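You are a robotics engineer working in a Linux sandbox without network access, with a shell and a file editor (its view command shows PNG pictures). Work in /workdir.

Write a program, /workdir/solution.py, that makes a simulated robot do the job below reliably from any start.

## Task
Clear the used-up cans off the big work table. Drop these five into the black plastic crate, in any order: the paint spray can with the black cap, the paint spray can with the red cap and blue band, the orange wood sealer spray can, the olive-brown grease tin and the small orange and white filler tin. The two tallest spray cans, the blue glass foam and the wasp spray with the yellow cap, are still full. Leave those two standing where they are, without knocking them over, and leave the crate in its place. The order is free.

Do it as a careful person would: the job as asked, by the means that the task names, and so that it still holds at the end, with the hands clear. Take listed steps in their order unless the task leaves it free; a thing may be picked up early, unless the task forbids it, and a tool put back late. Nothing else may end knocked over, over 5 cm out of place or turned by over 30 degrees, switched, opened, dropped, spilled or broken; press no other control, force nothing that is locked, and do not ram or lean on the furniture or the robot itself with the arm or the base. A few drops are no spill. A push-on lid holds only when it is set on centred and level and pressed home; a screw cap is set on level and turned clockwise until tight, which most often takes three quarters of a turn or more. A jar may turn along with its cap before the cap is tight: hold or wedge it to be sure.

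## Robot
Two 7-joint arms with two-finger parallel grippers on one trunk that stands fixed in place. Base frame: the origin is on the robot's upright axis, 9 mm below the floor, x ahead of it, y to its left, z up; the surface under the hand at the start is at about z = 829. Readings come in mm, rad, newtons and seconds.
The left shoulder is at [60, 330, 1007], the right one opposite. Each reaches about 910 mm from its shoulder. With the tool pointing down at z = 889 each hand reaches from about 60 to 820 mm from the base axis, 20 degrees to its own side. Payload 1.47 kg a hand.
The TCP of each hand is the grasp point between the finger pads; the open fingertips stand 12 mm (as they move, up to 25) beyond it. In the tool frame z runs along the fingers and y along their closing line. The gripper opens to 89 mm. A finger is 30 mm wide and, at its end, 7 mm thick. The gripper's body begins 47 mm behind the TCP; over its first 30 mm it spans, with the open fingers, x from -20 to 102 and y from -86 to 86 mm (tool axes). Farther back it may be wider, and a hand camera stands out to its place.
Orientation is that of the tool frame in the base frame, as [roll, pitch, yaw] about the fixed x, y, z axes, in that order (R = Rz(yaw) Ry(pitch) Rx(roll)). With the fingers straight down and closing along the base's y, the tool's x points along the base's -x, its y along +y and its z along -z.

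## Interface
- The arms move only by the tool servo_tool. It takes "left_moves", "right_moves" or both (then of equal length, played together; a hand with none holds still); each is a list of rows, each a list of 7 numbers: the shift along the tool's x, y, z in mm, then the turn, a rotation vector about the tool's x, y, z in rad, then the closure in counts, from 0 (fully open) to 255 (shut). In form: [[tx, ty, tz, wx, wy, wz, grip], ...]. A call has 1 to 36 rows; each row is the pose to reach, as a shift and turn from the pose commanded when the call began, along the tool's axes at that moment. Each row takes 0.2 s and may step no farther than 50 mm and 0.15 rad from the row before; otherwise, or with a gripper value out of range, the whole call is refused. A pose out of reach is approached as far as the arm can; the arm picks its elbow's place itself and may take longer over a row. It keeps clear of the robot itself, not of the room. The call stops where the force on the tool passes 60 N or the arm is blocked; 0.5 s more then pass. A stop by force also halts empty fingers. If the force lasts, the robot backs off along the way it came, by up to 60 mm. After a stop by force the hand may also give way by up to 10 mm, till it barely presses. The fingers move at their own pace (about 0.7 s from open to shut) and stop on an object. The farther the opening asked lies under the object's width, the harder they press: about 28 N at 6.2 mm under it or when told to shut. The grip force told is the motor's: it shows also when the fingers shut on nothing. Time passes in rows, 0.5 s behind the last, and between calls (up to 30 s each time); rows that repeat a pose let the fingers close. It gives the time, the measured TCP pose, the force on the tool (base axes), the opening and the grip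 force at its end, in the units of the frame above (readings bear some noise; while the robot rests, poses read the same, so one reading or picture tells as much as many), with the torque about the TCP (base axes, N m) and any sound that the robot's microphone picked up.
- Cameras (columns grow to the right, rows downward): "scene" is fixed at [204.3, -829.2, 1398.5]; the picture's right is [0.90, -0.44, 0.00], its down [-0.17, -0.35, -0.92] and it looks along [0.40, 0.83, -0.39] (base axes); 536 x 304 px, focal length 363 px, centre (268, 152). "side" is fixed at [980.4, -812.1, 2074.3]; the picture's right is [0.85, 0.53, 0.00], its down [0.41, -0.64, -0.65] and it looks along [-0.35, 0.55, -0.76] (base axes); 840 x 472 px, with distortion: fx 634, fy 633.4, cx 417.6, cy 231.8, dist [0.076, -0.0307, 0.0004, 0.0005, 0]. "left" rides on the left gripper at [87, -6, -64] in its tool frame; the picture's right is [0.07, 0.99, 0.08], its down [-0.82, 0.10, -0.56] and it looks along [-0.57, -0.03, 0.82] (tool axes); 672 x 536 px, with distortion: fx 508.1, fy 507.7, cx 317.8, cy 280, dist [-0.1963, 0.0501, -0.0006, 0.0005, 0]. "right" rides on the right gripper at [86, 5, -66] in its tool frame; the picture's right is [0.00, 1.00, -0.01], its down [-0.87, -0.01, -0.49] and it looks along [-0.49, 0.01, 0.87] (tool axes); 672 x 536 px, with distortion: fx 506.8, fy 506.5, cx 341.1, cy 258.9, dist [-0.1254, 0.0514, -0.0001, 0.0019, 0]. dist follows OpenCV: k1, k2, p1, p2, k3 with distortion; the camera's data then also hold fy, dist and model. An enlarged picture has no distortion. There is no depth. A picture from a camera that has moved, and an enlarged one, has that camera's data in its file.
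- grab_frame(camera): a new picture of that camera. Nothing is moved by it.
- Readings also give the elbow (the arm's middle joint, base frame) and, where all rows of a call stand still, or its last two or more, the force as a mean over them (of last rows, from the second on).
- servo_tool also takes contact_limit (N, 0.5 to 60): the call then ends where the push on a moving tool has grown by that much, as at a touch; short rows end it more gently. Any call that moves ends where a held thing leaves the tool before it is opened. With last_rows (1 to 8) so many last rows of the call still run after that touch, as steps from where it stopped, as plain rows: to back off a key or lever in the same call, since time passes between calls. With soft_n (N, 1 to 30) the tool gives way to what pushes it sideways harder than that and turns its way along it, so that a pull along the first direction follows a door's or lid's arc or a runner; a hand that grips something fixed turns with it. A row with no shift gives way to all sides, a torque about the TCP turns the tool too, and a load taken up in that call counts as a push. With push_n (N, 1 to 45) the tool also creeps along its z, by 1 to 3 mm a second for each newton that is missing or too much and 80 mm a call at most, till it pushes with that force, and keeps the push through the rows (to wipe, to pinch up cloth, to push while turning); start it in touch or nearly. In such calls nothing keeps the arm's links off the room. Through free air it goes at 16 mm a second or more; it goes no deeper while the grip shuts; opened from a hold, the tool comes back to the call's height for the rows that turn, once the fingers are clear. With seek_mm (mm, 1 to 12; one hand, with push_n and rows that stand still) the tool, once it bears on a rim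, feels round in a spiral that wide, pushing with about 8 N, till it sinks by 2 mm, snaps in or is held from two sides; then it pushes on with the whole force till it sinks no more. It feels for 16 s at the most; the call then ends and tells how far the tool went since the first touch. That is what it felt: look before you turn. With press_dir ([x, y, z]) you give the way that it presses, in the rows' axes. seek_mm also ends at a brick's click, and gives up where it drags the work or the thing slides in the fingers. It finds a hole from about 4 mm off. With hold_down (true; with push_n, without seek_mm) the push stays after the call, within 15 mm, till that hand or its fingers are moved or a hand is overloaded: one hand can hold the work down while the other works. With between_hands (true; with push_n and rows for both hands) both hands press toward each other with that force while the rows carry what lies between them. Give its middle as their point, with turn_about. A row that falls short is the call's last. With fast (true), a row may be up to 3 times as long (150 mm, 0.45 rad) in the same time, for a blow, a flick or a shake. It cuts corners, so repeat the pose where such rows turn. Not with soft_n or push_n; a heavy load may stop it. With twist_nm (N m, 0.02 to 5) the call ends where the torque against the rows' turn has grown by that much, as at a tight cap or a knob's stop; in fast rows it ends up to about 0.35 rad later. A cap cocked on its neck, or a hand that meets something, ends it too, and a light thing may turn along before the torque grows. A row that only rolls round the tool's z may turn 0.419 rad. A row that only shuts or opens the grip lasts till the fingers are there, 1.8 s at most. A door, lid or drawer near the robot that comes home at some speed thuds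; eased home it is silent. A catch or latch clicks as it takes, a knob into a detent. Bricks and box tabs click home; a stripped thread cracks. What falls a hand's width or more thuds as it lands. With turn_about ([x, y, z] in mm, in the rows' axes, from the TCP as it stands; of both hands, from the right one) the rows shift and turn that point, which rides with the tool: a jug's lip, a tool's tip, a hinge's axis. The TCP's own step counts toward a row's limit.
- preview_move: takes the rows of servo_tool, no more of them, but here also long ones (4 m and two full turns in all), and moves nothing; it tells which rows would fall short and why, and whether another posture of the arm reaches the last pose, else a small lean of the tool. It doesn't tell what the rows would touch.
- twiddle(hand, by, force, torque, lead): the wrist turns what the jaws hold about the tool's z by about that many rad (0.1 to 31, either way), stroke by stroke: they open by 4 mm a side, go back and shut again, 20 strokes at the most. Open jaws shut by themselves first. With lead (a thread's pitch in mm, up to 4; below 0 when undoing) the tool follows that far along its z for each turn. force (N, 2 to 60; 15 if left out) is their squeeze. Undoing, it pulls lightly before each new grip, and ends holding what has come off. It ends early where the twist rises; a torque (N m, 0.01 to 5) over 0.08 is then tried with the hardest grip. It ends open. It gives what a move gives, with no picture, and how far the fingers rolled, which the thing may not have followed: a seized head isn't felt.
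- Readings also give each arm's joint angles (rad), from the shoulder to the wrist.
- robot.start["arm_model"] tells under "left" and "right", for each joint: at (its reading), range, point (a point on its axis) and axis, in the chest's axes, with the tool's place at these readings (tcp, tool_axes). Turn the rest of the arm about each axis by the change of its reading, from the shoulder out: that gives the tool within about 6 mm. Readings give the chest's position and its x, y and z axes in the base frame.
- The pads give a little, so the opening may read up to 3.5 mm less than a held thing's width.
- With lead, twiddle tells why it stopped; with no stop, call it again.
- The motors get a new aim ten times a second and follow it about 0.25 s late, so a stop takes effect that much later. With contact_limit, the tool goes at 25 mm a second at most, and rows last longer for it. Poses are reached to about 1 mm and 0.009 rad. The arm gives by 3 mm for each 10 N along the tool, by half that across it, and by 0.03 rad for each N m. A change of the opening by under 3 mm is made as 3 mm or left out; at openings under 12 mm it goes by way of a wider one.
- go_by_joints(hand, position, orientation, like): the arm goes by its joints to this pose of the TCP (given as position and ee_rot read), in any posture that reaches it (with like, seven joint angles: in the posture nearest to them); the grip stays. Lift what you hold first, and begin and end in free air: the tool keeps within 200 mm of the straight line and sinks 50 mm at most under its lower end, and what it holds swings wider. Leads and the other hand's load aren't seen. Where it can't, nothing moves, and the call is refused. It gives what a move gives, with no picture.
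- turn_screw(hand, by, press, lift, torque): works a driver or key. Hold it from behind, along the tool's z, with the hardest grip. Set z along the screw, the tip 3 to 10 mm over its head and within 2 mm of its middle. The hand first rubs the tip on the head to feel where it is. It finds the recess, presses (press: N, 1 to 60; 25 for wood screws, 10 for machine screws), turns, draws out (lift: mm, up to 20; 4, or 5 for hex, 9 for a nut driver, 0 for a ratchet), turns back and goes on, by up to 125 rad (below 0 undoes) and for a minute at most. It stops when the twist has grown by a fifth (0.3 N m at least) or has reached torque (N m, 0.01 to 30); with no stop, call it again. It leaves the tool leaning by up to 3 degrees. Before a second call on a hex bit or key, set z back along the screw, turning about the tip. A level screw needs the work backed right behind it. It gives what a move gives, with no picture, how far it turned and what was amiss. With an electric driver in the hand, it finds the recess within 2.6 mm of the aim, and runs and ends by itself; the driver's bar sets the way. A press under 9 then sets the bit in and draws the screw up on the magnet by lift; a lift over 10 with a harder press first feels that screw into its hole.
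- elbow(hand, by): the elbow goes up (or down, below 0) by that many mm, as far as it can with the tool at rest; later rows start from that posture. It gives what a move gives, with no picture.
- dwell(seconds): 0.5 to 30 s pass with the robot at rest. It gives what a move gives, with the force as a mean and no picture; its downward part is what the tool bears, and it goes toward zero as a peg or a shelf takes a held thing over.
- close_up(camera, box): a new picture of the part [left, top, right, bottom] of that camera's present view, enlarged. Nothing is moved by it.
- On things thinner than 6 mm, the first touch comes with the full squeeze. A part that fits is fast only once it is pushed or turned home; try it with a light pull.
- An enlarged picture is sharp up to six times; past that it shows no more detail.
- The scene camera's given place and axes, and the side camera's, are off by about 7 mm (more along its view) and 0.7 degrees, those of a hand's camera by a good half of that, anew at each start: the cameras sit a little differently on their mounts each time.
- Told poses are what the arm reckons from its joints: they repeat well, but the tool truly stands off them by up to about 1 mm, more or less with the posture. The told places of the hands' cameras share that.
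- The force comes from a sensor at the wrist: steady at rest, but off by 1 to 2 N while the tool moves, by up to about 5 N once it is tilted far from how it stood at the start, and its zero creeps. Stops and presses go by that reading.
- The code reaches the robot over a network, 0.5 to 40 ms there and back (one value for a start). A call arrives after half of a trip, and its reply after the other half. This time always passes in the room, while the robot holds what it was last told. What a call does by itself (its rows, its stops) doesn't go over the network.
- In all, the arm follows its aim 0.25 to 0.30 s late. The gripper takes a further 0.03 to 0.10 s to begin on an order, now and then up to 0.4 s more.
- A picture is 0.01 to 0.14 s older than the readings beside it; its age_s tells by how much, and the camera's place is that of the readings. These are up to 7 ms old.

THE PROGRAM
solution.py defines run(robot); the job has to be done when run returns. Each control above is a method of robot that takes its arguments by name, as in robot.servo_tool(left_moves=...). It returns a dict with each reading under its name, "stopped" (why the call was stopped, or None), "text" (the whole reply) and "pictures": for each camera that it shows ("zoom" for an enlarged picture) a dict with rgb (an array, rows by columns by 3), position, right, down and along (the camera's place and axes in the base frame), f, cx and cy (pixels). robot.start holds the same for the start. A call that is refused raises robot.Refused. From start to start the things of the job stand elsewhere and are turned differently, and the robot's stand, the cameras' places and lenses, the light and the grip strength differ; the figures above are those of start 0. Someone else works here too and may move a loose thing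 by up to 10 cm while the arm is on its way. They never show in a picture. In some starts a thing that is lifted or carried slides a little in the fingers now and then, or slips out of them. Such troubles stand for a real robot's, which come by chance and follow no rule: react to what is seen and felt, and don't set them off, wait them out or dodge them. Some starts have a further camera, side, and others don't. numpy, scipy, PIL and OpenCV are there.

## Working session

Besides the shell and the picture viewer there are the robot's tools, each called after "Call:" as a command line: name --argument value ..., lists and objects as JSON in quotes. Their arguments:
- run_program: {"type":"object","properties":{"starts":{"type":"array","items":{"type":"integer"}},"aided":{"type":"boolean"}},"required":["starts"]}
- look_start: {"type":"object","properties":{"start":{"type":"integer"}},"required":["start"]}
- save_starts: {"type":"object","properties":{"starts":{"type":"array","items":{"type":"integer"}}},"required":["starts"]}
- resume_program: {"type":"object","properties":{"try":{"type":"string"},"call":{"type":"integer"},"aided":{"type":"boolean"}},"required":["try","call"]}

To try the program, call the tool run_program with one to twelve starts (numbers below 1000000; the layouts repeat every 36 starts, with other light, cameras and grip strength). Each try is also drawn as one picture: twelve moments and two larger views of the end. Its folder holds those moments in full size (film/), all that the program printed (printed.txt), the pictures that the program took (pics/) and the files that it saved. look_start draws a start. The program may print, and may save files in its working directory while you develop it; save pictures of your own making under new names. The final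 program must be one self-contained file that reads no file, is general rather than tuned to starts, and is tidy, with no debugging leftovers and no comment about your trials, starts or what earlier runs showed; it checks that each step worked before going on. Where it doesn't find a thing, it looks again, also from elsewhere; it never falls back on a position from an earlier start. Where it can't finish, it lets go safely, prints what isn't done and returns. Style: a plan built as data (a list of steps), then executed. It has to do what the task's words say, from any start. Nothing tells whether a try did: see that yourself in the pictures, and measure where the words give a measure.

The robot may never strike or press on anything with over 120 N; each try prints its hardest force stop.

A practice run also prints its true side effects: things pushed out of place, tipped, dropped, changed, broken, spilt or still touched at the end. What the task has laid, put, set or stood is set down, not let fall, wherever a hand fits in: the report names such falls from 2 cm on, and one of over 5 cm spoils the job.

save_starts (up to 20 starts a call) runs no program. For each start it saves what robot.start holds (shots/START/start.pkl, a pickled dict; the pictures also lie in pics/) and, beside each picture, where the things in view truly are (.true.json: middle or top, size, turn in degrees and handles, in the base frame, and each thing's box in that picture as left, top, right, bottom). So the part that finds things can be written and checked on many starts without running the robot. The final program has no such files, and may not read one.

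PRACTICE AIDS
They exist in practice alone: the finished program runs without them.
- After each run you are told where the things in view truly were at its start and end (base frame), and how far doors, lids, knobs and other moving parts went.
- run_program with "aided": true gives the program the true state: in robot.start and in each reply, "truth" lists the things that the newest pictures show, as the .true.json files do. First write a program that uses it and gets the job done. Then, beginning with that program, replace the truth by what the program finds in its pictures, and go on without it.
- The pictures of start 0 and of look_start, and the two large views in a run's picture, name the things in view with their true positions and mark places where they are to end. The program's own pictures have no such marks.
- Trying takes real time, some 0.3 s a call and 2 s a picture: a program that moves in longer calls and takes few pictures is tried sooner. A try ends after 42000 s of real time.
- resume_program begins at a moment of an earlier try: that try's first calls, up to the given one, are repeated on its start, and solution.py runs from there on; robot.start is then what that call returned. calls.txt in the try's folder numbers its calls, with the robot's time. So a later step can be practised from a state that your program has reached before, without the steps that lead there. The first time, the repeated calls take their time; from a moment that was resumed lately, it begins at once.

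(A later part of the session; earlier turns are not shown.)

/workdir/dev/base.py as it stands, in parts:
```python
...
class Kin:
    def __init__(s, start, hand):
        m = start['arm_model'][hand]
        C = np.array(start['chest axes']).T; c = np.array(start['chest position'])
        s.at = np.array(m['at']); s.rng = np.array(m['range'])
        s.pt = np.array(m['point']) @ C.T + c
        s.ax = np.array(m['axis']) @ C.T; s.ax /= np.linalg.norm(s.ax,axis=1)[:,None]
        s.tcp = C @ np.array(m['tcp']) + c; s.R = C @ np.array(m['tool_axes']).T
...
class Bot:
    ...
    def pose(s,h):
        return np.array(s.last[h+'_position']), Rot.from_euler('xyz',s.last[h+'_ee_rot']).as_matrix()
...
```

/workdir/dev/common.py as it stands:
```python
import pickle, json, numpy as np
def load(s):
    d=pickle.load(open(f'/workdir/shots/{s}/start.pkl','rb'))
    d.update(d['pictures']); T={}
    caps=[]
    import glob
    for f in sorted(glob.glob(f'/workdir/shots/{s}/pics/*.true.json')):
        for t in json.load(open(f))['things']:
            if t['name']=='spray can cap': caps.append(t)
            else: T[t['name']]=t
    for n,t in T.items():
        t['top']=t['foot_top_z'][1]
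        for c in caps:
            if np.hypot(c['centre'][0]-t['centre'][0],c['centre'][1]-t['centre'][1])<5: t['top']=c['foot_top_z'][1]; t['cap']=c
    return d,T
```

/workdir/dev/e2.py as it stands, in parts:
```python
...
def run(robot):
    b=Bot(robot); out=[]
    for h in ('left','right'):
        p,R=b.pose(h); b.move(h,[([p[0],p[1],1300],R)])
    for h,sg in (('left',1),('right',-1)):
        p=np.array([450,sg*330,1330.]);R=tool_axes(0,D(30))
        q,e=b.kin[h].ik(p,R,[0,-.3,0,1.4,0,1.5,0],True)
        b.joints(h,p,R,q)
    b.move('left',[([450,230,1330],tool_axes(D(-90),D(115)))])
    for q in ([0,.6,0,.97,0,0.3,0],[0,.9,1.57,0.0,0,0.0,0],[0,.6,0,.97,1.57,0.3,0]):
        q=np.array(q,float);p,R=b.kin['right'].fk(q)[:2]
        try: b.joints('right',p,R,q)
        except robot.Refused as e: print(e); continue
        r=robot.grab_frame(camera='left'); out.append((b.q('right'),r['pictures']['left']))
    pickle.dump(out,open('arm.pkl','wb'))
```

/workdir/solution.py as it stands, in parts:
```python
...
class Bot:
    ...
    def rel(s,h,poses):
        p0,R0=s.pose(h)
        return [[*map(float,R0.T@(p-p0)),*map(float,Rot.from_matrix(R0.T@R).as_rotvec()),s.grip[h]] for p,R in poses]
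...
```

View /workdir/dev/v.png

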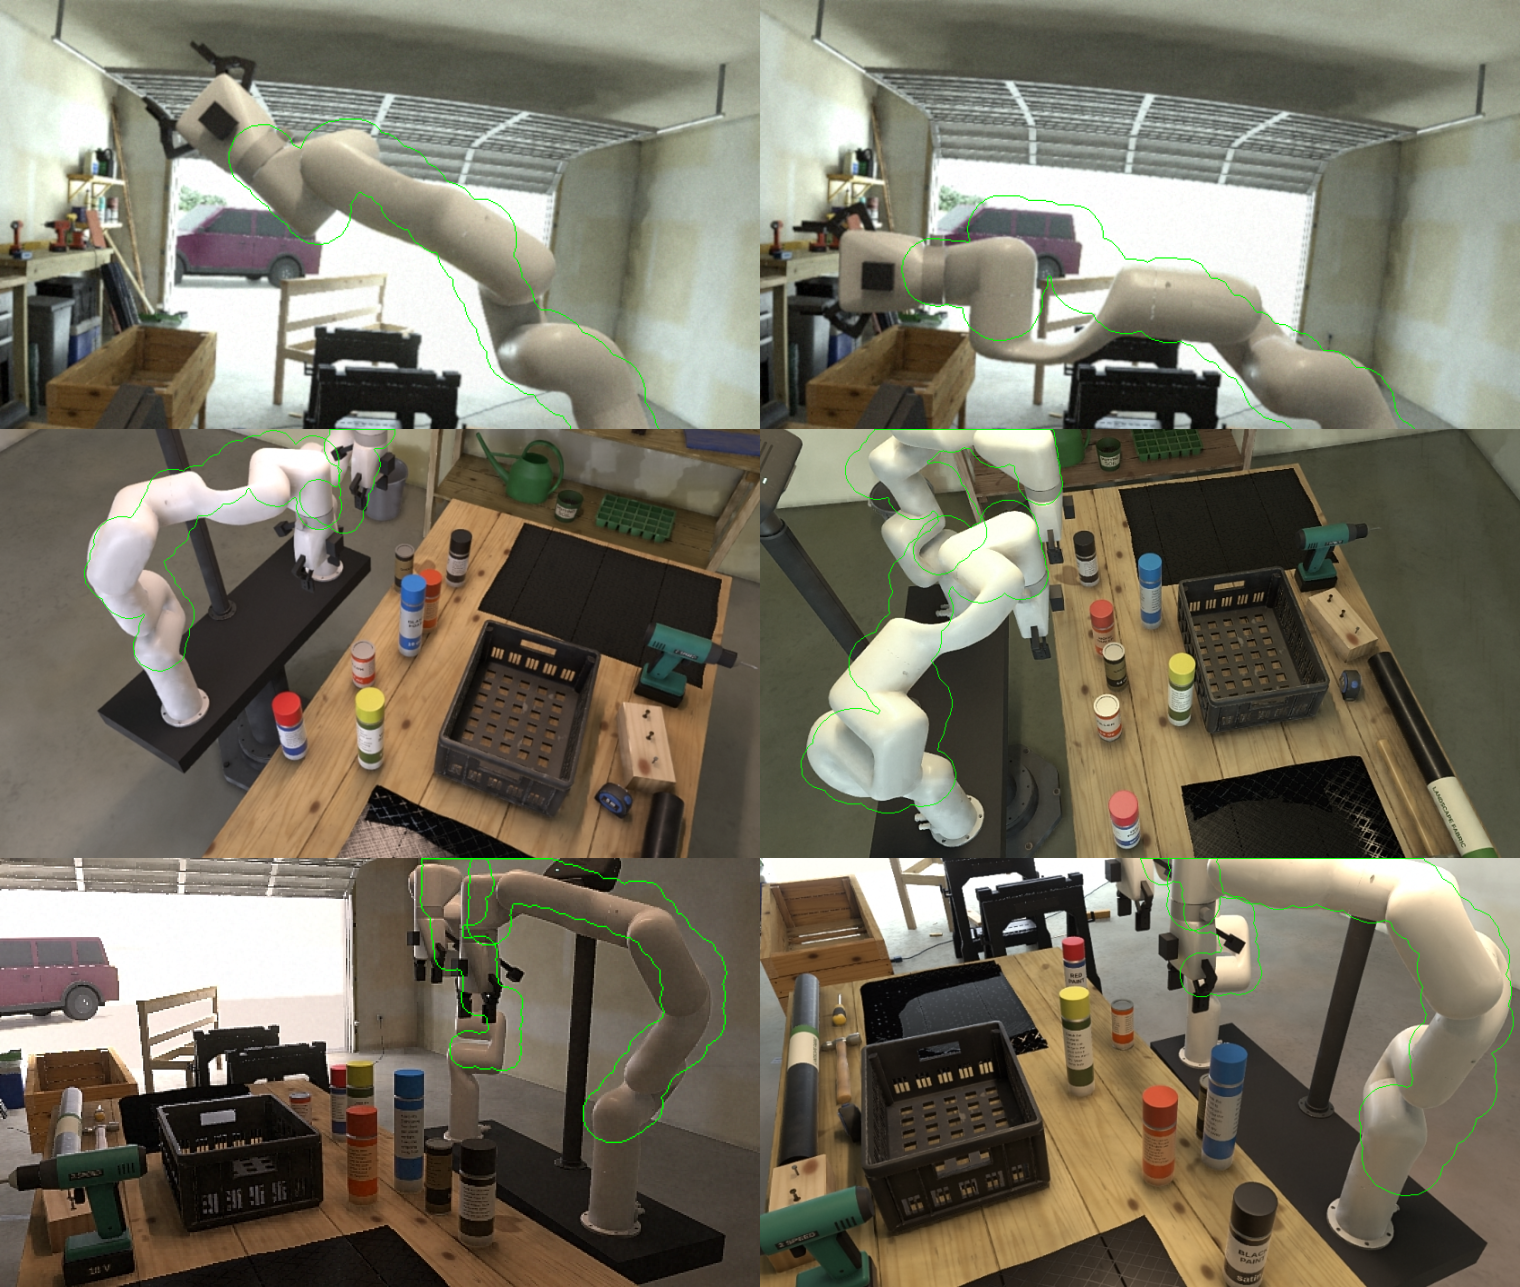

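```bash
mkdir -p /workdir/src; cd /workdir/src; cat > 1_things.py <<'E'
"""Clear the five used-up cans off the work table into the crate.

The hand cameras measure the table, the crate and all seven cans. For each
used-up can a transfer is planned as a list of steps that keeps hand, arm and
load clear of everything else, and is then executed with a check at each step.
Lengths are in mm and angles in rad, in the base frame unless noted.
"""
import itertools
from dataclasses import dataclass, field, replace

import cv2
import numpy as np
from scipy.optimize import least_squares
from scipy.spatial.transform import Rotation

UP = np.array([0.0, 0.0, 1.0])
HANDS = {"left": 1.0, "right": -1.0}
deg = np.radians


def norm(v):
    return np.sqrt(np.einsum("...i,...i->...", v, v))


def unit(v):
    return v / np.maximum(norm(v), 1e-9)[..., None]


def level(angle):
    """The level unit vector with this heading."""
    return np.stack([np.cos(angle), np.sin(angle), np.zeros_like(angle)], -1)


def heading(v):
    return np.arctan2(v[..., 1], v[..., 0])


def corner_distance(a, b):
    """Signed distance to the region where both a and b are negative."""
    return np.hypot(np.maximum(a, 0), np.maximum(b, 0)) + np.minimum(np.maximum(a, b), 0)


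# ---------------------------------------------------------------- the things

@dataclass(frozen=True)
class Kind:
    """Nominal shape of a can; the true size is measured as a scale of it."""
    radius: float
    height: float
    cap: float
    used_up: bool


KINDS = {
    "black paint can": Kind(32.5, 190, 49, True),
    "red paint can": Kind(32.5, 210, 49, True),
    "wood sealer can": Kind(32.5, 205, 49, True),
    "grease tin": Kind(28, 150, 0, True),
    "filler tin": Kind(31, 130, 0, True),
    "glass foam can": Kind(32.5, 271, 49, False),
    "wasp spray can": Kind(32.5, 266, 49, False),
}
USED_UP = [name for name, kind in KINDS.items() if kind.used_up]


@dataclass
class Can:
    name: str
    foot: np.ndarray
    axis: np.ndarray
    scale: float

    @property
    def radius(self):
        return KINDS[self.name].radius * self.scale

    @property
    def height(self):
        return KINDS[self.name].height * self.scale

    @property
    def cap(self):
        return KINDS[self.name].cap * self.scale

    @property
    def top(self):
        return self.foot + self.axis * self.height

    @property
    def middle(self):
        return self.foot + self.axis * self.height / 2

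    @property
    def upright(self):
        return self.axis[2] > 0.98

    def distance(self, points):
        offset = points - self.middle
        along = offset @ self.axis
        across = np.sqrt(np.maximum(norm(offset) ** 2 - along ** 2, 0))
        return corner_distance(across - self.radius, np.abs(along) - self.height / 2)


@dataclass
class Crate:
    foot: np.ndarray
    yaw: float
    scale: float

    SIZE = np.array([400.0, 300.0, 170.0])
    WALL, FLOOR, POST = 22.0, 11.0, 20.0

    @property
    def half(self):
        return self.SIZE[:2] * self.scale / 2

    @property
    def rim(self):
        return self.foot[2] + self.SIZE[2] * self.scale

    @property
    def floor(self):
        return self.foot[2] + self.FLOOR

    @property
    def axes(self):
        return level(np.array([self.yaw, self.yaw + np.pi / 2]))

    def beyond(self, points):
        """How far points lie outside the outline, along and across the crate."""
        return np.abs((points - self.foot) @ self.axes.T) - self.half

    def outside(self, points):
        beyond = self.beyond(points)
        return corner_distance(beyond[..., 0], beyond[..., 1])

    def distance(self, points):
        """Distance to the walls and corner posts."""
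        wall = np.abs(self.outside(points) + self.WALL / 2) - self.WALL / 2
        post = norm(self.beyond(points) + self.WALL + 4) - self.POST
        return corner_distance(np.minimum(wall, post), points[..., 2] - self.rim)

    def holds(self, can):
        return self.outside(can.middle) < -self.WALL and can.middle[2] < self.rim


@dataclass
class World:
    table: float = None
    crate: Crate = None
    cans: dict = field(default_factory=dict)

    def distance(self, points, without=None):
        """Distance to the crate and to every can but the one named."""
        things = [self.crate] + [can for can in self.cans.values() if can.name != without]
        return np.min([thing.distance(points) for thing in things], axis=0)

    def left_over(self):
        return [name for name in USED_UP
                if name not in self.cans or not self.crate.holds(self.cans[name])]


E
cat > 2_arm.py <<'E'
# ------------------------------------------------------------------ the arms

def tool_axes(azimuth, tilt):
    """Tool axes leaning from straight down toward a heading, the camera on top."""
    azimuth, tilt = np.broadcast_arrays(np.asarray(azimuth, float), np.asarray(tilt, float))
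    return axes_about(UP, level(azimuth), tilt)


def axes_about(axis, toward, tilt):
    """Tool axes leaning from against `axis` toward a direction square to it."""
    c, s = np.cos(tilt)[..., None], np.sin(tilt)[..., None]
    x, z = c * toward + s * axis, s * toward - c * axis
    return np.stack([x, np.cross(z, x), z], -1)


def beads(start, end, radius, count):
    """A row of spheres, each as (x, y, z, radius)."""
    return [(*point, radius) for point in np.linspace(start, end, count)]


def hand_spheres():
    """The hand as spheres in the tool frame, with the fingers open and on a can."""
    half = []
    for x in (-10, 10):
        half += beads((x, 50.5, 7), (x, 50.5, -28), 7, 4) + beads((x, 38, 15), (x, 44, 12), 7, 2)
    half += beads((0, 62, -42), (0, 77, -67), 10, 3) + beads((0, 70, -55), (0, 62, -76), 10, 2)
    for z, back, front in ((-56, -12, 17), (-80, -19, 21), (-105, -25, 25), (-135, -29, 29)):
        half += beads((back, 14, z), (back, 43, z), 11, 2) + beads((front, 14, z), (front, 43, z), 11, 2)
        half += [(0, 43, z, 11)]
    half += beads((-50, 13, -87), (-50, 13, -109), 10, 2)
    camera = beads((50, 0, -110), (72, 0, -95), 12, 2) + [(97, 0, -78, 26)]
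    return np.array(half + [(x, -y, z, r) for x, y, z, r in half] + camera)


HAND_SPHERES = hand_spheres()
# Spheres carried by each joint, from the shoulder, with all joints at zero.
LINK_SPHERES = {
    1: beads((0, 50, 20), (0, 40, 130), 52, 2) + beads((0, 0, 150), (0, 0, 200), 56, 2),
    2: beads((20, 0, 250), (52, 0, 293), 56, 2),
    3: beads((52, -50, 293), (-15, -45, 365), 54, 3) + beads((-25, 0, 365), (-25, 0, 490), 52, 4),
    4: [(-25, -15, 525, 48)] + beads((-25, -58, 565), (-25, -62, 640), 48, 3),
    5: beads((-25, -30, 635), (-25, -3, 635), 51, 2) + [(-63, 0, 635, 49)]
    + beads((-101, 0, 630), (-101, 0, 720), 50, 4),
}
WRIST = np.array([-76.0, 0.0, -247.0])
WRIST_REACH = 632.0


class Arm:
    """Kinematics and shape of one arm, for many postures at once."""

    def __init__(self, start, hand):
        model = start["arm_model"][hand]
        chest, origin = np.array(start["chest axes"]).T, np.array(start["chest position"])
        self.hand = hand
        self.at, self.range = np.array(model["at"]), np.array(model["range"])
        self.points = np.array(model["point"]) @ chest.T + origin
        self.axes = unit(np.array(model["axis"]) @ chest.T)
        self.skew = np.cross(np.eye(3), self.axes[:, None])
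        self.tcp = chest @ model["tcp"] + origin
        self.tool = Rotation.from_matrix(chest @ np.array(model["tool_axes"]).T).as_matrix()
        self.shoulder = self.points[0]
        turns, shifts = self.frames(np.zeros(7))
        self.links = {j: (np.array(s)[:, :3] + self.shoulder - shifts[j]) @ turns[j]
                      for j, s in LINK_SPHERES.items()}
        self.radii = np.concatenate([np.array(s)[:, 3] for s in LINK_SPHERES.values()])

    def frames(self, joints):
        turn, shift, turns, shifts = np.eye(3), np.zeros(3), [], []
        for j, (point, skew) in enumerate(zip(self.points, self.skew)):
            angle = (joints[..., j] - self.at[j])[..., None, None]
            pivot = turn @ point + shift
            turn = turn @ (np.eye(3) + np.sin(angle) * skew + (1 - np.cos(angle)) * (skew @ skew))
            shift = pivot - turn @ point
            turns.append(turn)
            shifts.append(shift)
        return turns, shifts

    def sphere_centres(self, joints):
        turns, shifts = self.frames(joints)
        return np.concatenate([centres @ np.swapaxes(turns[j], -1, -2) + shifts[j][..., None, :]
                               for j, centres in self.links.items()], -2)

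    def step_toward(self, joints, position, axes):
        """One least-motion step toward the poses, and the error before it."""
        turns, shifts = self.frames(joints)
        tcp, tool = turns[6] @ self.tcp + shifts[6], turns[6] @ self.tool
        twist = 0.5 * np.cross(tool, axes, axis=-2).sum(-1)
        error = np.concatenate([(position - tcp) / 300, twist], -1)
        spins = np.stack([turn @ axis for turn, axis in zip(turns, self.axes)], -2)
        pivots = np.stack([t @ p + s for t, p, s in zip(turns, self.points, shifts)], -2)
        columns = np.concatenate([np.cross(spins, tcp[..., None, :] - pivots) / 300, spins], -1)
        gram = np.swapaxes(columns, -1, -2) @ columns + 5e-4 * np.eye(6)
        step = (columns @ np.linalg.solve(gram, error[..., None]))[..., 0]
        return joints + np.clip(step, -0.3, 0.3), norm(error)

    def follow(self, joints, path):
        """Postures along a batch of paths, and which paths the arm can follow."""
        joints = np.broadcast_to(joints, (len(path.positions), 7))
        postures, able = [], np.ones(len(joints), bool)
        for k in range(path.positions.shape[1]):
            before = joints
            for _ in range(3):
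                joints, error = self.step_toward(joints, path.positions[:, k], path.axes[:, k])
            slack = np.minimum(joints - self.range[:, 0], self.range[:, 1] - joints).min(-1)
            able &= (error < 0.005) & (slack > 0.12) & (np.abs(joints - before).max(-1) < 0.45)
            postures.append(joints)
        return np.stack(postures, 1), able


@dataclass
class Path:
    """Tool poses in a row; leading dimensions hold a batch of such paths."""
    positions: np.ndarray
    axes: np.ndarray

    @staticmethod
    def between(start, end, count):
        """Straight paths between poses, each given as (positions, axes)."""
        (p0, r0), (p1, r1) = start, end
        p0, p1 = np.broadcast_arrays(p0, p1)
        r0 = np.broadcast_to(r0, p0.shape + (3,))
        share = np.linspace(0, 1, count + 1)[1:, None]
        turn = Rotation.from_matrix((np.swapaxes(r0, -1, -2) @ r1).reshape(-1, 3, 3)).as_rotvec()
        turns = Rotation.from_rotvec((turn[:, None] * share).reshape(-1, 3)).as_matrix()
        return Path(p0[..., None, :] + share * (p1 - p0)[..., None, :],
                    r0[..., None, :, :] @ turns.reshape(p0.shape[:-1] + (count, 3, 3)))

    def __add__(self, other):
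        return Path(np.concatenate([self.positions, other.positions], -2),
                    np.concatenate([self.axes, other.axes], -3))

    def __getitem__(self, index):
        return Path(self.positions[index], self.axes[index])

    @property
    def end(self):
        return self.positions[..., -1, :], self.axes[..., -1, :, :]

    def carry(self, points):
        """Where points of the tool frame are at each pose."""
        return points @ np.swapaxes(self.axes, -1, -2) + self.positions[..., None, :]


E
cat > 4_plan.py <<'E'
# -------------------------------------------------------- planning a transfer

PALM_BEHIND, PALM_FRONT, PALM_GAP = 47.0, 25.0, 4.0
LEAST_CLEARANCE, AMPLE_CLEARANCE = 5.0, 25.0


@dataclass
class Hold:
    """A can as it sits in the hand, in the tool frame."""
    tilt: float
    can: Can

    @staticmethod
    def choices(can):
        """Ways to hold a can; a spray can only by its body, since its cap pulls off."""
        holds = []
        for tilt in deg([62, 72, 85] if can.cap else [45, 32, 62, 15, 0] if can.upright else [62, 85]):
            c, s = np.cos(tilt), np.sin(tilt)
            if tilt > deg(55):
                beyond = max((can.radius + PALM_GAP + PALM_FRONT * c) / s - PALM_BEHIND, 2)
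                depth = can.cap + 28 if can.cap else 45 if can.upright else can.height / 2
            else:
                beyond = 8 * s
                depth = (PALM_BEHIND - PALM_GAP - 1 + beyond - can.radius * s) / c
            axis = np.array([s, 0, -c])
            foot = beyond * UP - (can.height - depth) * axis
            holds.append(Hold(tilt, replace(can, foot=foot, axis=axis)))
        return holds

    def spheres(self):
        can = self.can
        side = np.array([0.0, 1.0, 0.0])
        angles = np.linspace(0, 2 * np.pi, 10, endpoint=False)[:, None]
        ring = (can.radius - 6) * (np.cos(angles) * side + np.sin(angles) * np.cross(side, can.axis))
        rims = [(*point, 7) for end in (can.foot + 6 * can.axis, can.top - 6 * can.axis)
                for point in end + ring]
        inset = can.radius * can.axis
        return np.array(rims + beads(can.foot + inset, can.top - inset, can.radius + 1, 7))

    def can_at(self, position, axes):
        return replace(self.can, foot=position + axes @ self.can.foot, axis=axes @ self.can.axis)


@dataclass
class Route:
    """Named legs of a movement, the posture at its end and how poor it is."""
    cost: float
    hold: Hold
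    legs: dict
    joints: np.ndarray


def tightness(clearance):
    """A cost that grows as the clearance runs out."""
    lack = np.clip((AMPLE_CLEARANCE - clearance) / (AMPLE_CLEARANCE - LEAST_CLEARANCE), 0, None)
    return np.where(clearance < LEAST_CLEARANCE, np.inf, 4 * lack ** 2)


class Planner:
    """Plans the movements of one arm while the other rests."""

    def __init__(self, world, arm, robot_spheres):
        self.world, self.arm, self.robot_spheres = world, arm, robot_spheres
        self.skyline = max([world.crate.rim] + [can.top[2] for can in world.cans.values()])

    def clearance(self, path, spheres, without):
        """Least distance from spheres riding on the tool to the things around."""
        gaps = self.world.distance(path.carry(spheres[:, :3]), without) - spheres[:, 3]
        return gaps.min((-1, -2))

    def try_paths(self, joints, path, spheres, name):
        """The cost of each path for the whole arm, and the postures at the ends."""
        postures, able = self.arm.follow(joints, path)
        cost = np.full(len(able), np.inf)
        if able.any():
            path, centres = path[able], self.arm.sphere_centres(postures[able])
            links = np.minimum(self.world.distance(centres, name), centres[..., 2] - self.world.table)
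            clearance = np.minimum(self.clearance(path, spheres, name),
                                   (links - self.arm.radii).min((-1, -2)) - 5)
            outer = np.concatenate([centres[..., -12::3, :], path.carry(spheres[::12, :3])], -2)
            radii = np.concatenate([self.arm.radii[-12::3], spheres[::12, 3] + 25])
            own = np.min([(norm(outer - s[:3]) - s[3] - radii).min((-1, -2))
                          for s in self.robot_spheres], axis=0)
            travel = np.abs(np.diff(postures[able], axis=1)).max(-1).sum(-1)
            cost[able] = tightness(clearance) + tightness(own) / 4 + 0.25 * travel
        return cost, postures[:, -1]

    def within_reach(self, path):
        """The path, lowered wherever the arm would be stretched too far."""
        wrist = path.carry(WRIST[None])[..., 0, :] - self.arm.shoulder
        room = np.sqrt(np.maximum(WRIST_REACH ** 2 - norm(wrist[..., :2]) ** 2, 0))
        return Path(path.positions - np.maximum(wrist[..., 2] - room, 0)[..., None] * UP, path.axes)

    def picks(self, can, pose, joints):
        """Routes from the present pose to a grip on the can, the best first."""
        routes = []
        if can.upright:
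            toward = level(heading(can.foot - self.arm.shoulder) + deg(np.arange(-120, 121, 6)))
        else:
            side = unit(np.cross(can.axis, UP))
            roll = deg(np.arange(-24, 25, 8))[:, None]
            toward = np.cos(roll) * np.cross(can.axis, side) + np.sin(roll) * side
        for (rank, hold), back in itertools.product(enumerate(Hold.choices(can)), (65, 30)):
            axes = axes_about(can.axis, toward, hold.tilt)
            grip = can.foot - axes @ hold.can.foot
            near = grip - back * axes[..., 2]
            above = near + (self.skyline + 70 - near[:, 2:]) * UP
            legs = {"hover": Path.between(pose, (above, axes), 14),
                    "descend": Path.between((above, axes), (near, axes), 10),
                    "approach": Path.between((near, axes), (grip, axes), 4)}
            lowest = (legs["approach"].carry(HAND_SPHERES[:, :3])[..., 2] - HAND_SPHERES[:, 3]).min((1, 2))
            free = np.flatnonzero((self.clearance(legs["approach"], HAND_SPHERES, can.name) > LEAST_CLEARANCE)
                                  & (lowest > self.world.table + 3))
            if len(free):
                legs = {name: self.within_reach(leg) if name != "approach" else leg
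                        for name, leg in legs.items()}
                whole = (legs["hover"] + legs["descend"] + legs["approach"])[free]
                costs, ends = self.try_paths(joints, whole, HAND_SPHERES, can.name)
                costs += 0.4 * rank + 0.8 * (back < 50)
                routes += [Route(cost, hold, {name: leg[i] for name, leg in legs.items()}, end)
                           for cost, i, end in zip(costs, free, ends) if np.isfinite(cost)]
        return sorted(routes, key=lambda route: route.cost)

    def release_poses(self, hold):
        """Tool poses that let the can go inside the crate, with their costs."""
        crate, can = self.world.crate, hold.can
        room = crate.half - crate.WALL - can.radius - 12
        grid = np.array(list(itertools.product(*(np.linspace(-r, r, int(r / 9) + 1) for r in room))))
        spots = crate.foot + grid @ crate.axes
        spots[:, 2] = crate.floor
        spots = spots[norm((spots - self.arm.shoulder)[:, :2]) < WRIST_REACH + 270]
        elbow_room = self.world.distance(spots + 35 * UP, can.name) - can.radius
        index, swing, lean = (a.ravel() for a in np.meshgrid(
            np.arange(len(spots)), deg([-30, -15, 0, 15, 30]), deg([0, 7, -7, 28, -28, -45])))
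        axes = tool_axes(heading(spots[index] - self.arm.shoulder) + swing, hold.tilt - lean)
        positions = spots[index] + np.abs(np.sin(lean))[:, None] * can.radius * UP - axes @ can.foot
        cost = (np.interp(np.abs(lean), deg([0, 7, 28, 45]), [0, 0.8, 8, 10]) + 0.5 * np.abs(swing)
                + np.interp(elbow_room[index], [0, 8, 25], [15, 2, 0])
                - 0.004 * norm(spots[index] - self.arm.shoulder * [1, 0, 1]) + 3)
        spheres = np.concatenate([HAND_SPHERES, hold.spheres(), [(*WRIST, 50)]])
        poses = []
        for fall in (0, 15, 30, 45, 70, 100, 140):
            raised = positions + fall * UP
            i = np.flatnonzero(norm(raised + axes @ WRIST - self.arm.shoulder) < WRIST_REACH)
            gaps = self.clearance(Path(raised[i, None], axes[i, None]), spheres, can.name)
            total = cost[i] + fall * (0.08 if can.cap else 0.04)
            poses.append((total + tightness(gaps), total, raised[i], axes[i]))
        rank, cost, positions, axes = (np.concatenate(part) for part in zip(*poses))
        order = np.argsort(rank)[:np.isfinite(rank).sum()]
        return rank[order], cost[order], positions[order], axes[order]

    def delivery(self, hold, pose, joints):
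        """The best route from a grip on the can into the crate and out again, or None."""
        rank, extra, positions, axes = self.release_poses(hold)
        spheres = np.concatenate([HAND_SPHERES, hold.spheres()])
        hanging = norm(hold.can.foot) + 35
        best = None
        for first in range(0, min(len(rank), 4000), 100):
            if best and best.cost < rank[first] + 1.5 + first / 300:
                break
            batch = slice(first, first + 100)
            release = positions[batch], axes[batch]
            backed = release[0] - 45 * release[1][..., 2], release[1]
            for height in (self.world.crate.rim + hanging, self.skyline + hanging):
                lifted = np.tile(np.r_[pose[0][:2], max(height, pose[0][2])], (len(release[0]), 1)), pose[1]
                over = release[0] + np.maximum(height - release[0][:, 2:], 0) * UP, release[1]
                out = backed[0] + np.maximum(self.skyline + 70 - backed[0][:, 2:], 0) * UP, release[1]
                legs = {"lift": Path.between(pose, lifted, 7), "carry": Path.between(lifted, over, 16),
                        "lower": Path.between(over, release, 7), "back off": Path.between(release, backed, 2),
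                        "rise": Path.between(backed, out, 5)}
                legs = {name: self.within_reach(leg) for name, leg in legs.items()}
                loaded, ends = self.try_paths(joints, legs["lift"] + legs["carry"] + legs["lower"],
                                              spheres, hold.can.name)
                empty, _ = self.try_paths(ends, legs["back off"] + legs["rise"], HAND_SPHERES, hold.can.name)
                costs = extra[batch] + np.maximum(loaded, empty)
                i = np.argmin(costs)
                if costs[i] < (best.cost if best else np.inf):
                    best = Route(costs[i], hold, {name: leg[i] for name, leg in legs.items()}, ends[i])
        return best


E
cat > ../dev/build.sh <<'E'
#!/bin/bash
cd /workdir/src; cat [0-9]_*.py > /workdir/dev/sol.py
E
chmod +x ../dev/build.sh; ../dev/build.sh; cd ../dev
cat >> common.py <<'E'

def true_world(S,T):
    z=T['scrap crate']['foot_top_z'][0]; c=T['scrap crate']
    w=S.World(z,S.Crate(np.array([*c['centre'][:2],z]),np.radians(c['yaw']),c['size'][0]/400))
    sc=T['glass foam can']['size'][2]/254.5
    for n in S.KINDS:
        w.cans[n]=S.Can(n,np.array([*T[n]['centre'][:2],z]),S.UP,sc if S.KINDS[n].cap else 1.)
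    return w
E
cat > tp.py <<'E'
import os; os.environ['OMP_NUM_THREADS']='1'
import sol as S, sys, time
from sol import *
from common import *
for s in map(int,sys.argv[1:]):
    d,T=load(s); w=true_world(S,T); arms={h:Arm(d,h) for h in HANDS}
    q0=np.array([0,-.445,0,1.59,0,1.477,0])
    home={h:(np.array([450,330*HANDS[h],1330.]),tool_axes(0,deg(30))) for h in HANDS}
    def rs(h):
        o='left' if h=='right' else 'right'
        a=arms[o]; sp=[(*c,r) for c,r in zip(a.sphere_centres(q0)[::2],a.radii[::2])]+[(*(home[o][0]+home[o][1]@[20,0,-60]),100)]
        sp+=beads((0,0,800),(0,0,1600),50,9)
        for a in arms.values(): sp+=beads(a.shoulder,a.shoulder-200*UP,70,3)
        return np.array(sp)
    print('start',s)
    while w.left_over():
        t=time.time(); opts=[]
        for h in HANDS:
            P=Planner(w,arms[h],rs(h))
            for n in w.left_over():
                r=P.picks(w.cans[n],home[h],q0)
                if r: opts.append((r[0].cost+(0 if KINDS[n].cap else 1),h,n,r[0],P))
        opts.sort(key=lambda o:o[0]); t1=time.time()-t
        if not opts: print('   NO PICK',w.left_over()); break
        n=opts[0][2]; res=[]
        for c,h,n2,r,P in opts:
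            if n2==n:
                dl=P.delivery(r.hold,r.legs['approach'].end,r.joints)
                if dl: res.append((r.cost+dl.cost,h,r,dl))
        if not res: print('   NO DELIVERY',n); break
        c,h,r,dl=min(res,key=lambda x:x[0]); can=r.hold.can_at(*dl.legs['lower'].end)
        print(f'   {n:16s} {h:5s} pick {r.cost:.1f} tilt {np.degrees(r.hold.tilt):.0f} az {np.degrees(heading(r.legs["approach"].end[1][:,0])):4.0f} | place {dl.cost:.1f} {np.round(can.foot[:2])} fall {can.foot[2]-w.crate.floor:.0f} lean {np.degrees(np.arccos(min(1,can.axis[2]))):.0f}  t {t1:.1f} {time.time()-t:.1f}')
        w.cans[n]=replace(can,foot=np.r_[can.foot[:2],w.crate.floor],axis=UP)
E
(python3 tp.py 0 1 2 3 4 5 > o1.txt &  python3 tp.py 6 7 8 17 19 25 > o2.txt; wait); cat o1.txt o2.txt
```

```text
start 0
   red paint can    right pick 0.5 tilt 62 az  -45 | place 5.3 [838. -79.] fall 49 lean 7  t 3.1 4.9
   black paint can  left  pick 0.5 tilt 62 az  -36 | place 5.7 [818.  47.] fall 49 lean 7  t 2.5 3.0
   wood sealer can  left  pick 0.6 tilt 62 az  -93 | place 7.0 [885. 131.] fall 70 lean 0  t 2.2 3.3
   grease tin       left  pick 0.4 tilt 45 az   45 | place 5.0 [783. 117.] fall 70 lean 0  t 1.9 3.0
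   filler tin       right pick 0.4 tilt 45 az   -1 | place 15.7 [791. -31.] fall 104 lean 7  t 1.0 1.6
start 1
   black paint can  left  pick 0.5 tilt 62 az  -48 | place 2.6 [867.  97.] fall 19 lean 7  t 3.2 9.8
   red paint can    right pick 0.5 tilt 62 az   37 | place 3.8 [817. -15.] fall 34 lean 7  t 2.9 4.2
   wood sealer can  right pick 0.5 tilt 62 az   88 | place 4.2 [754. 147.] fall 34 lean 7  t 2.5 3.8
   grease tin       left  pick 0.4 tilt 45 az   28 | place 4.5 [865. 203.] fall 100 lean 0  t 2.0 3.2
   filler tin       left  pick 0.5 tilt 45 az  -84 | place 6.7 [774.  63.] fall 140 lean 0  t 1.0 2.2
start 2
   red paint can    right pick 0.5 tilt 62 az  -43 | place 4.9 [795.  38.] fall 34 lean 7  t 2.6 11.8
   wood sealer can  left  pick 0.5 tilt 62 az    1 | place 4.0 [880. 139.] fall 19 lean 7  t 2.5 3.7
   black paint can  left  pick 0.5 tilt 62 az  -28 | place 6.4 [786. 149.] fall 70 lean 0  t 2.0 3.3
   grease tin       right pick 0.4 tilt 45 az   57 | place 4.7 [801. -58.] fall 100 lean 0  t 1.5 2.7
   filler tin       left  pick 0.8 tilt 45 az   11 | place 11.3 [868.  63.] fall 144 lean 7  t 0.5 1.3
start 3
   red paint can    right pick 0.4 tilt 62 az   20 | place 1.3 [ 848. -225.] fall 4 lean 7  t 2.8 3.8
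   black paint can  right pick 0.6 tilt 62 az   11 | place 5.1 [819. -94.] fall 49 lean 7  t 2.3 3.6
   wood sealer can  right pick 0.5 tilt 62 az  -12 | place 5.2 [ 745. -253.] fall 49 lean 7  t 2.3 3.8
   filler tin       right pick 0.4 tilt 45 az  -36 | place 5.5 [ 754. -143.] fall 74 lean 7  t 1.9 3.4
   grease tin       left  pick 0.4 tilt 45 az  -64 | place 5.4 [758. -49.] fall 70 lean 0  t 1.0 2.5
start 4
   red paint can    right pick 0.4 tilt 62 az   27 | place 1.2 [ 882. -260.] fall 4 lean 7  t 2.5 3.4
   wood sealer can  right pick 0.4 tilt 62 az  -39 | place 2.8 [ 880. -126.] fall 19 lean 7  t 2.1 3.3
   black paint can  right pick 0.5 tilt 62 az   -0 | place 6.2 [ 798. -192.] fall 70 lean 0  t 1.7 2.8
   grease tin       right pick 0.4 tilt 45 az  -13 | place 3.3 [ 802. -293.] fall 45 lean 0  t 1.2 2.5
   filler tin       right pick 0.4 tilt 45 az   42 | place 5.7 [811. -78.] fall 100 lean 0  t 0.6 1.7
start 5
   red paint can    right pick 0.5 tilt 62 az  -39 | place 1.2 [ 868. -100.] fall 4 lean 7  t 2.1 4.2
   black paint can  left  pick 0.5 tilt 62 az  -45 | place 5.4 [783.  10.] fall 49 lean 7  t 2.0 3.2
   wood sealer can  left  pick 0.6 tilt 62 az  -79 | place 6.8 [876.  75.] fall 74 lean 7  t 1.8 2.4
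   grease tin       left  pick 0.4 tilt 45 az  -47 | place 4.5 [ 766. -114.] fall 70 lean 0  t 1.5 3.0
   filler tin       left  pick 0.9 tilt 45 az  -32 | place 8.2 [757.  88.] fall 100 lean 0  t 0.8 2.3
start 6
   red paint can    right pick 0.4 tilt 62 az   15 | place 1.8 [ 796. -240.] fall 4 lean 7  t 2.6 3.8
   black paint can  left  pick 0.5 tilt 62 az  -53 | place 5.4 [761. -76.] fall 49 lean 7  t 2.1 2.9
   wood sealer can  left  pick 0.5 tilt 62 az  -86 | place 5.8 [ 702. -184.] fall 49 lean 7  t 1.6 3.4
   filler tin       right pick 0.4 tilt 45 az   52 | place 5.2 [839. -39.] fall 100 lean 0  t 1.2 2.8
   grease tin       right pick 1.0 tilt 45 az  105 | place 4.9 [ 842. -131.] fall 100 lean 0  t 0.4 1.6
start 7
   red paint can    right pick 0.4 tilt 62 az   22 | place 2.6 [871. -84.] fall 19 lean 7  t 2.3 3.1
   wood sealer can  right pick 0.5 tilt 62 az   14 | place 3.7 [ 845. -176.] fall 19 lean 7  t 1.9 3.1
   black paint can  right pick 0.6 tilt 62 az   32 | place 7.6 [797.  -3.] fall 74 lean 7  t 1.8 3.0
   grease tin       right pick 0.5 tilt 45 az  -11 | place 3.5 [ 785. -106.] fall 45 lean 0  t 1.4 2.7
   filler tin       right pick 0.5 tilt 45 az   -4 | place 5.6 [ 781. -228.] fall 100 lean 0  t 0.9 1.8
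start 8
   red paint can    left  pick 0.6 tilt 62 az  -30 | place 1.4 [813.  -8.] fall 4 lean 7  t 2.3 4.1
   black paint can  left  pick 0.5 tilt 62 az  -41 | place 2.9 [815. 104.] fall 19 lean 7  t 1.9 3.3
   wood sealer can  right pick 0.5 tilt 62 az   10 | place 5.2 [720.  31.] fall 45 lean 0  t 1.4 3.1
   filler tin       left  pick 0.6 tilt 45 az   45 | place 3.4 [722. 143.] fall 49 lean 7  t 1.2 2.7
   grease tin       left  pick 0.6 tilt 45 az -114 | place 6.3 [716. -47.] fall 100 lean 0  t 0.6 2.1
start 17
   red paint can    right pick 0.4 tilt 62 az   28 | place 3.6 [807. -49.] fall 19 lean 7  t 2.6 9.1
   black paint can  left  pick 0.5 tilt 62 az   32 | place 6.6 [752.  42.] fall 45 lean 0  t 2.5 4.0
   wood sealer can  right pick 0.6 tilt 62 az   72 | place 12.2 [732. -66.] fall 70 lean 0  t 1.9 2.6
   grease tin       left  pick 0.4 tilt 45 az  -63 | place 5.6 [874.  63.] fall 103 lean 7  t 1.6 2.7
   filler tin       right pick 0.4 tilt 45 az  -36 | place 12.3 [882. -90.] fall 144 lean 7  t 0.9 1.7
start 19
   red paint can    left  pick 0.7 tilt 62 az  -77 | place 5.1 [837.  40.] fall 49 lean 7  t 3.1 3.9
   black paint can  right pick 0.7 tilt 62 az   33 | place 6.7 [ 878. -131.] fall 74 lean 7  t 2.6 3.3
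   wood sealer can  right pick 1.8 tilt 62 az  -47 | place 6.7 [830. -59.] fall 49 lean 7  t 2.0 3.0
   filler tin       left  pick 0.4 tilt 45 az  -59 | place 17.0 [910.  86.] fall 155 lean 28  t 1.7 2.2
   grease tin       right pick 0.7 tilt 45 az  108 | place 10.9 [ 821. -160.] fall 70 lean 0  t 0.6 1.3
start 25
   red paint can    left  pick 0.7 tilt 62 az  -70 | place 1.3 [ 749. -148.] fall 4 lean 7  t 3.2 5.3
   black paint can  left  pick 0.5 tilt 62 az   33 | place 3.5 [783.   2.] fall 19 lean 7  t 2.6 5.9
   wood sealer can  right pick 0.6 tilt 62 az  -61 | place 5.3 [690.  -8.] fall 30 lean 0  t 2.0 4.1
   grease tin       right pick 0.4 tilt 45 az   57 | place 4.9 [ 664. -203.] fall 73 lean 7  t 1.8 3.9
   filler tin       right pick 0.5 tilt 45 az   23 | place 6.7 [814. -88.] fall 140 lean 0  t 1.1 3.1
```

```bash
cd /workdir/src; cat > 5_drive.py <<'E'
# ---------------------------------------------------------- driving the robot

OPEN, SHUT = 0, 255
HOME_POSTURE = np.array([0.0, -0.45, 0.0, 1.6, 0.0, 1.5, 0.0])


class StepFailed(Exception):
    """A step did not have the effect that it should have."""


def other(hand):
    return "left" if hand == "right" else "right"


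class Driver:
    """Turns poses into the robot's rows and keeps its newest readings."""

    def __init__(self, robot):
        self.robot, self.readings = robot, robot.start
        self.arms = {hand: Arm(robot.start, hand) for hand in HANDS}
        self.closure = dict.fromkeys(HANDS, OPEN)

    def read(self, hand, name):
        return np.array(self.readings[f"{hand}_{name}"], float)

    def pose(self, hand):
        return self.read(hand, "position"), Rotation.from_euler("xyz", self.read(hand, "ee_rot")).as_matrix()

    def joints(self, hand):
        return self.read(hand, "joint angles")

    def gap(self, hand):
        return float(self.read(hand, "finger_gap"))

    def spheres(self, hand):
        """One arm with its hand as it stands, coarsely."""
        arm, (position, axes) = self.arms[hand], self.pose(hand)
        links = np.c_[arm.sphere_centres(self.joints(hand)), arm.radii]
        gripper = np.array([(0, 0, -130, 60), (0, 35, -55, 55), (0, -35, -55, 55), (85, 0, -85, 40),
                            (0, 45, -5, 30), (0, -45, -5, 30)])
        return np.r_[links, np.c_[position + gripper[:, :3] @ axes.T, gripper[:, 3]]]

    def obstacles(self, hand):
        """The parts of the robot that this hand has to keep clear of."""
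        trunk = beads((0, 0, 800), (0, 0, 1600), 50, 9)
        for arm in self.arms.values():
            trunk += beads(arm.shoulder, arm.shoulder - 200 * UP, 70, 3)
        return np.r_[self.spheres(other(hand))[::2], trunk]

    def rows(self, hand, path):
        position, axes = self.pose(hand)
        turns = Rotation.from_matrix(axes.T @ path.axes).as_rotvec()
        return [[*row, self.closure[hand]] for row in np.c_[(path.positions - position) @ axes, turns].tolist()]

    def paced(self, hand, path, pace):
        """The path from the present pose, in rows of at most `pace` mm, eased at both ends."""
        position, axes = self.pose(hand)
        path = Path(position[None], axes[None]) + path
        turns = Rotation.from_matrix(path.axes)
        between = turns[:-1].inv() * turns[1:]
        spans = np.maximum(norm(np.diff(path.positions, axis=0)), 320 * between.magnitude()) / pace
        marks = np.r_[0, np.cumsum(spans + 1e-6)]
        speeds = np.r_[0.5, np.ones(int(marks[-1])), 0.5]
        where = np.interp(np.cumsum(speeds) / speeds.sum() * marks[-1], marks, np.arange(len(marks)))
        i = np.minimum(where.astype(int), len(spans) - 1)
        share = (where - i)[:, None]
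        return Path(path.positions[i] + share * (path.positions[i + 1] - path.positions[i]),
                    (turns[i] * Rotation.from_rotvec(share * between[i].as_rotvec())).as_matrix())

    def move(self, hand, path, pace=40.0, **options):
        """Follow a path; tells why the robot stopped early, or None."""
        path = self.paced(hand, path, pace)
        count = len(path.positions)
        for part in np.array_split(np.arange(count), -(-count // min(36, int(900 / pace)))):
            self.readings = self.robot.servo_tool(**{f"{hand}_moves": self.rows(hand, path[part])}, **options)
            if self.readings["stopped"]:
                return self.readings["stopped"]
        return None

    def reach(self, hand, path, pace=40.0, tolerance=12.0):
        """Follow a path to its end, or fail."""
        stopped = self.move(hand, path, pace)
        missed = norm(self.pose(hand)[0] - path.end[0])
        if stopped or missed > tolerance:
            raise StepFailed(stopped or f"the {hand} hand fell {missed:.0f} mm short")

    def line_to(self, hand, position, axes=None):
        pose = self.pose(hand)
        return Path.between(pose, (np.asarray(position, float), pose[1] if axes is None else axes), 8)

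    def set_grip(self, hand, closure):
        self.closure[hand] = closure
        self.readings = self.robot.servo_tool(**{f"{hand}_moves": [[0.0] * 6 + [closure]]})

    def load(self, hand):
        """The downward force on the resting tool, in N, with the sensor's offset."""
        self.readings = self.robot.dwell(seconds=0.5)
        return -self.read(hand, "mean force")[2]


E
cd ../dev; ./build.sh; cat > e3.py <<'E'
import time
EXTRA=0
def truth_world(truth,w):
    T={t['name']:t for t in truth}
    for n,t in T.items():
        if n=='scrap crate':
            w.table=t['foot_top_z'][0]; new=Crate(np.array([*t['centre'][:2],w.table]),deg(t['yaw']),t['size'][0]/400)
            if w.crate and norm(w.crate.foot-new.foot)>3: print('   >>> crate moved',w.crate.foot,new.foot)
            w.crate=new
        if n in KINDS:
            K=KINDS[n]; sc=max(t['size'])/(K.height-(16.5 if K.cap else 0)) if n not in w.cans else w.cans[n].scale
            w.cans[n]=Can(n,np.array([*t['centre'][:2],t['foot_top_z'][0]]),UP,sc); w.cans[n].t=t
def run(robot):
    dr=Driver(robot); w=World(); truth_world(robot.start['truth'],w)
    home={h:(np.array([450,330*HANDS[h],1330.]),tool_axes(0,deg(30))) for h in HANDS}
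    def gohome(h):
        try: dr.readings=robot.go_by_joints(hand=h,position=home[h][0].tolist(),orientation=Rotation.from_matrix(home[h][1]).as_euler('xyz').tolist(),like=HOME_POSTURE.tolist())
        except robot.Refused as e: print('REFUSED',e); dr.move(h,dr.line_to(h,*home[h]))
        if np.abs(dr.joints(h)-HOME_POSTURE).max()>.15: print('home',dr.joints(h))
    def changed(tag,skip=None):
        old={n:c.foot for n,c in w.cans.items()}; truth_world(dr.readings['truth'],w); ch=False
        for n in old:
            if n!=skip and norm(old[n]-w.cans[n].foot)>4: print('   >>>',tag,dr.readings['time_s'],n,old[n],w.cans[n].foot,w.cans[n].t['tilt']); ch=True
        return ch
    for h in HANDS: dr.move(h,dr.line_to(h,np.r_[dr.pose(h)[0][:2],1300]))
    for h in HANDS: gohome(h); changed('home')
    for h in HANDS: truth_world(robot.grab_frame(camera=h)['truth'],w)
    for it in range(8):
        opts=[]
        for h in HANDS:
            P=Planner(w,dr.arms[h],dr.obstacles(h))
            for n in w.left_over():
                if w.cans[n].t['tilt']>5: continue
                r=P.picks(w.cans[n],dr.pose(h),dr.joints(h))
                if r: opts.append((r[0].cost+(0 if KINDS[n].cap else 1),h,n,r[0],P))
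        if not opts: break
        n=min(opts,key=lambda o:o[0])[2]; res=[]
        for c,h,n2,r,P in opts:
            if n2==n:
                dl=P.delivery(r.hold,r.legs['approach'].end,r.joints)
                if dl: res.append((r.cost+dl.cost,h,r,dl))
        c,h,r,dl=min(res,key=lambda x:x[0]); can=r.hold.can_at(*dl.legs['lower'].end)
        ok=True
        for name,leg in r.legs.items():
            s=dr.move(h,leg,15 if name=='approach' else 40)
            if s or norm(dr.pose(h)[0]-leg.end[0])>5: print('STOP',name,s,dr.pose(h)[0]-leg.end[0])
            if changed(f'{n} {name} {dr.pose(h)[0]}'): ok=False;break
        if not ok:
            dr.move(h,dr.line_to(h,np.r_[dr.pose(h)[0][:2],1200])); gohome(h); continue
        dq=np.abs(dr.joints(h)-r.joints).max()
        f0=dr.load(h); dr.set_grip(h,SHUT); rel=[]
        for name,leg in dl.legs.items():
            if name=='lower' and EXTRA: leg=dr.line_to(h,leg.end[0]+UP*max(0,EXTRA-(can.foot[2]-w.crate.floor)))
            if name=='back off':
                fall=w.cans[n].foot[2]-w.crate.floor; dr.set_grip(h,OPEN); snd=dr.readings.get('sound')
                if EXTRA: leg=dr.line_to(h,dr.pose(h)[0]-45*dr.pose(h)[1][:,2])
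            s=dr.move(h,leg,30)
            if s or norm(dr.pose(h)[0]-leg.end[0])>5: print('STOP',name,s,dr.pose(h)[0]-leg.end[0])
            changed(f'{n} {name}',n)
            if name=='lift': wt=dr.load(h)-f0
            if name in('lift','carry','lower'): rel.append((round(w.cans[n].foot[2]-r.hold.can_at(*dr.pose(h)).foot[2]),w.cans[n].t['tilt'],dr.gap(h)))
            if s: dr.set_grip(h,OPEN); dr.move(h,dr.line_to(h,np.r_[dr.pose(h)[0][:2],1200])); break
        gohome(h); changed('after',n)
        print(f'{n[:6]} {h[0]} dq {dq:.2f} wt {wt:.1f} {rel} fall {fall:.0f} -> tilt {w.cans[n].t["tilt"]} d {norm((w.cans[n].foot-can.foot)[:2]):.0f}')
E
cat sol.py e3.py > ../solution.py
```

```text
(no output)
```

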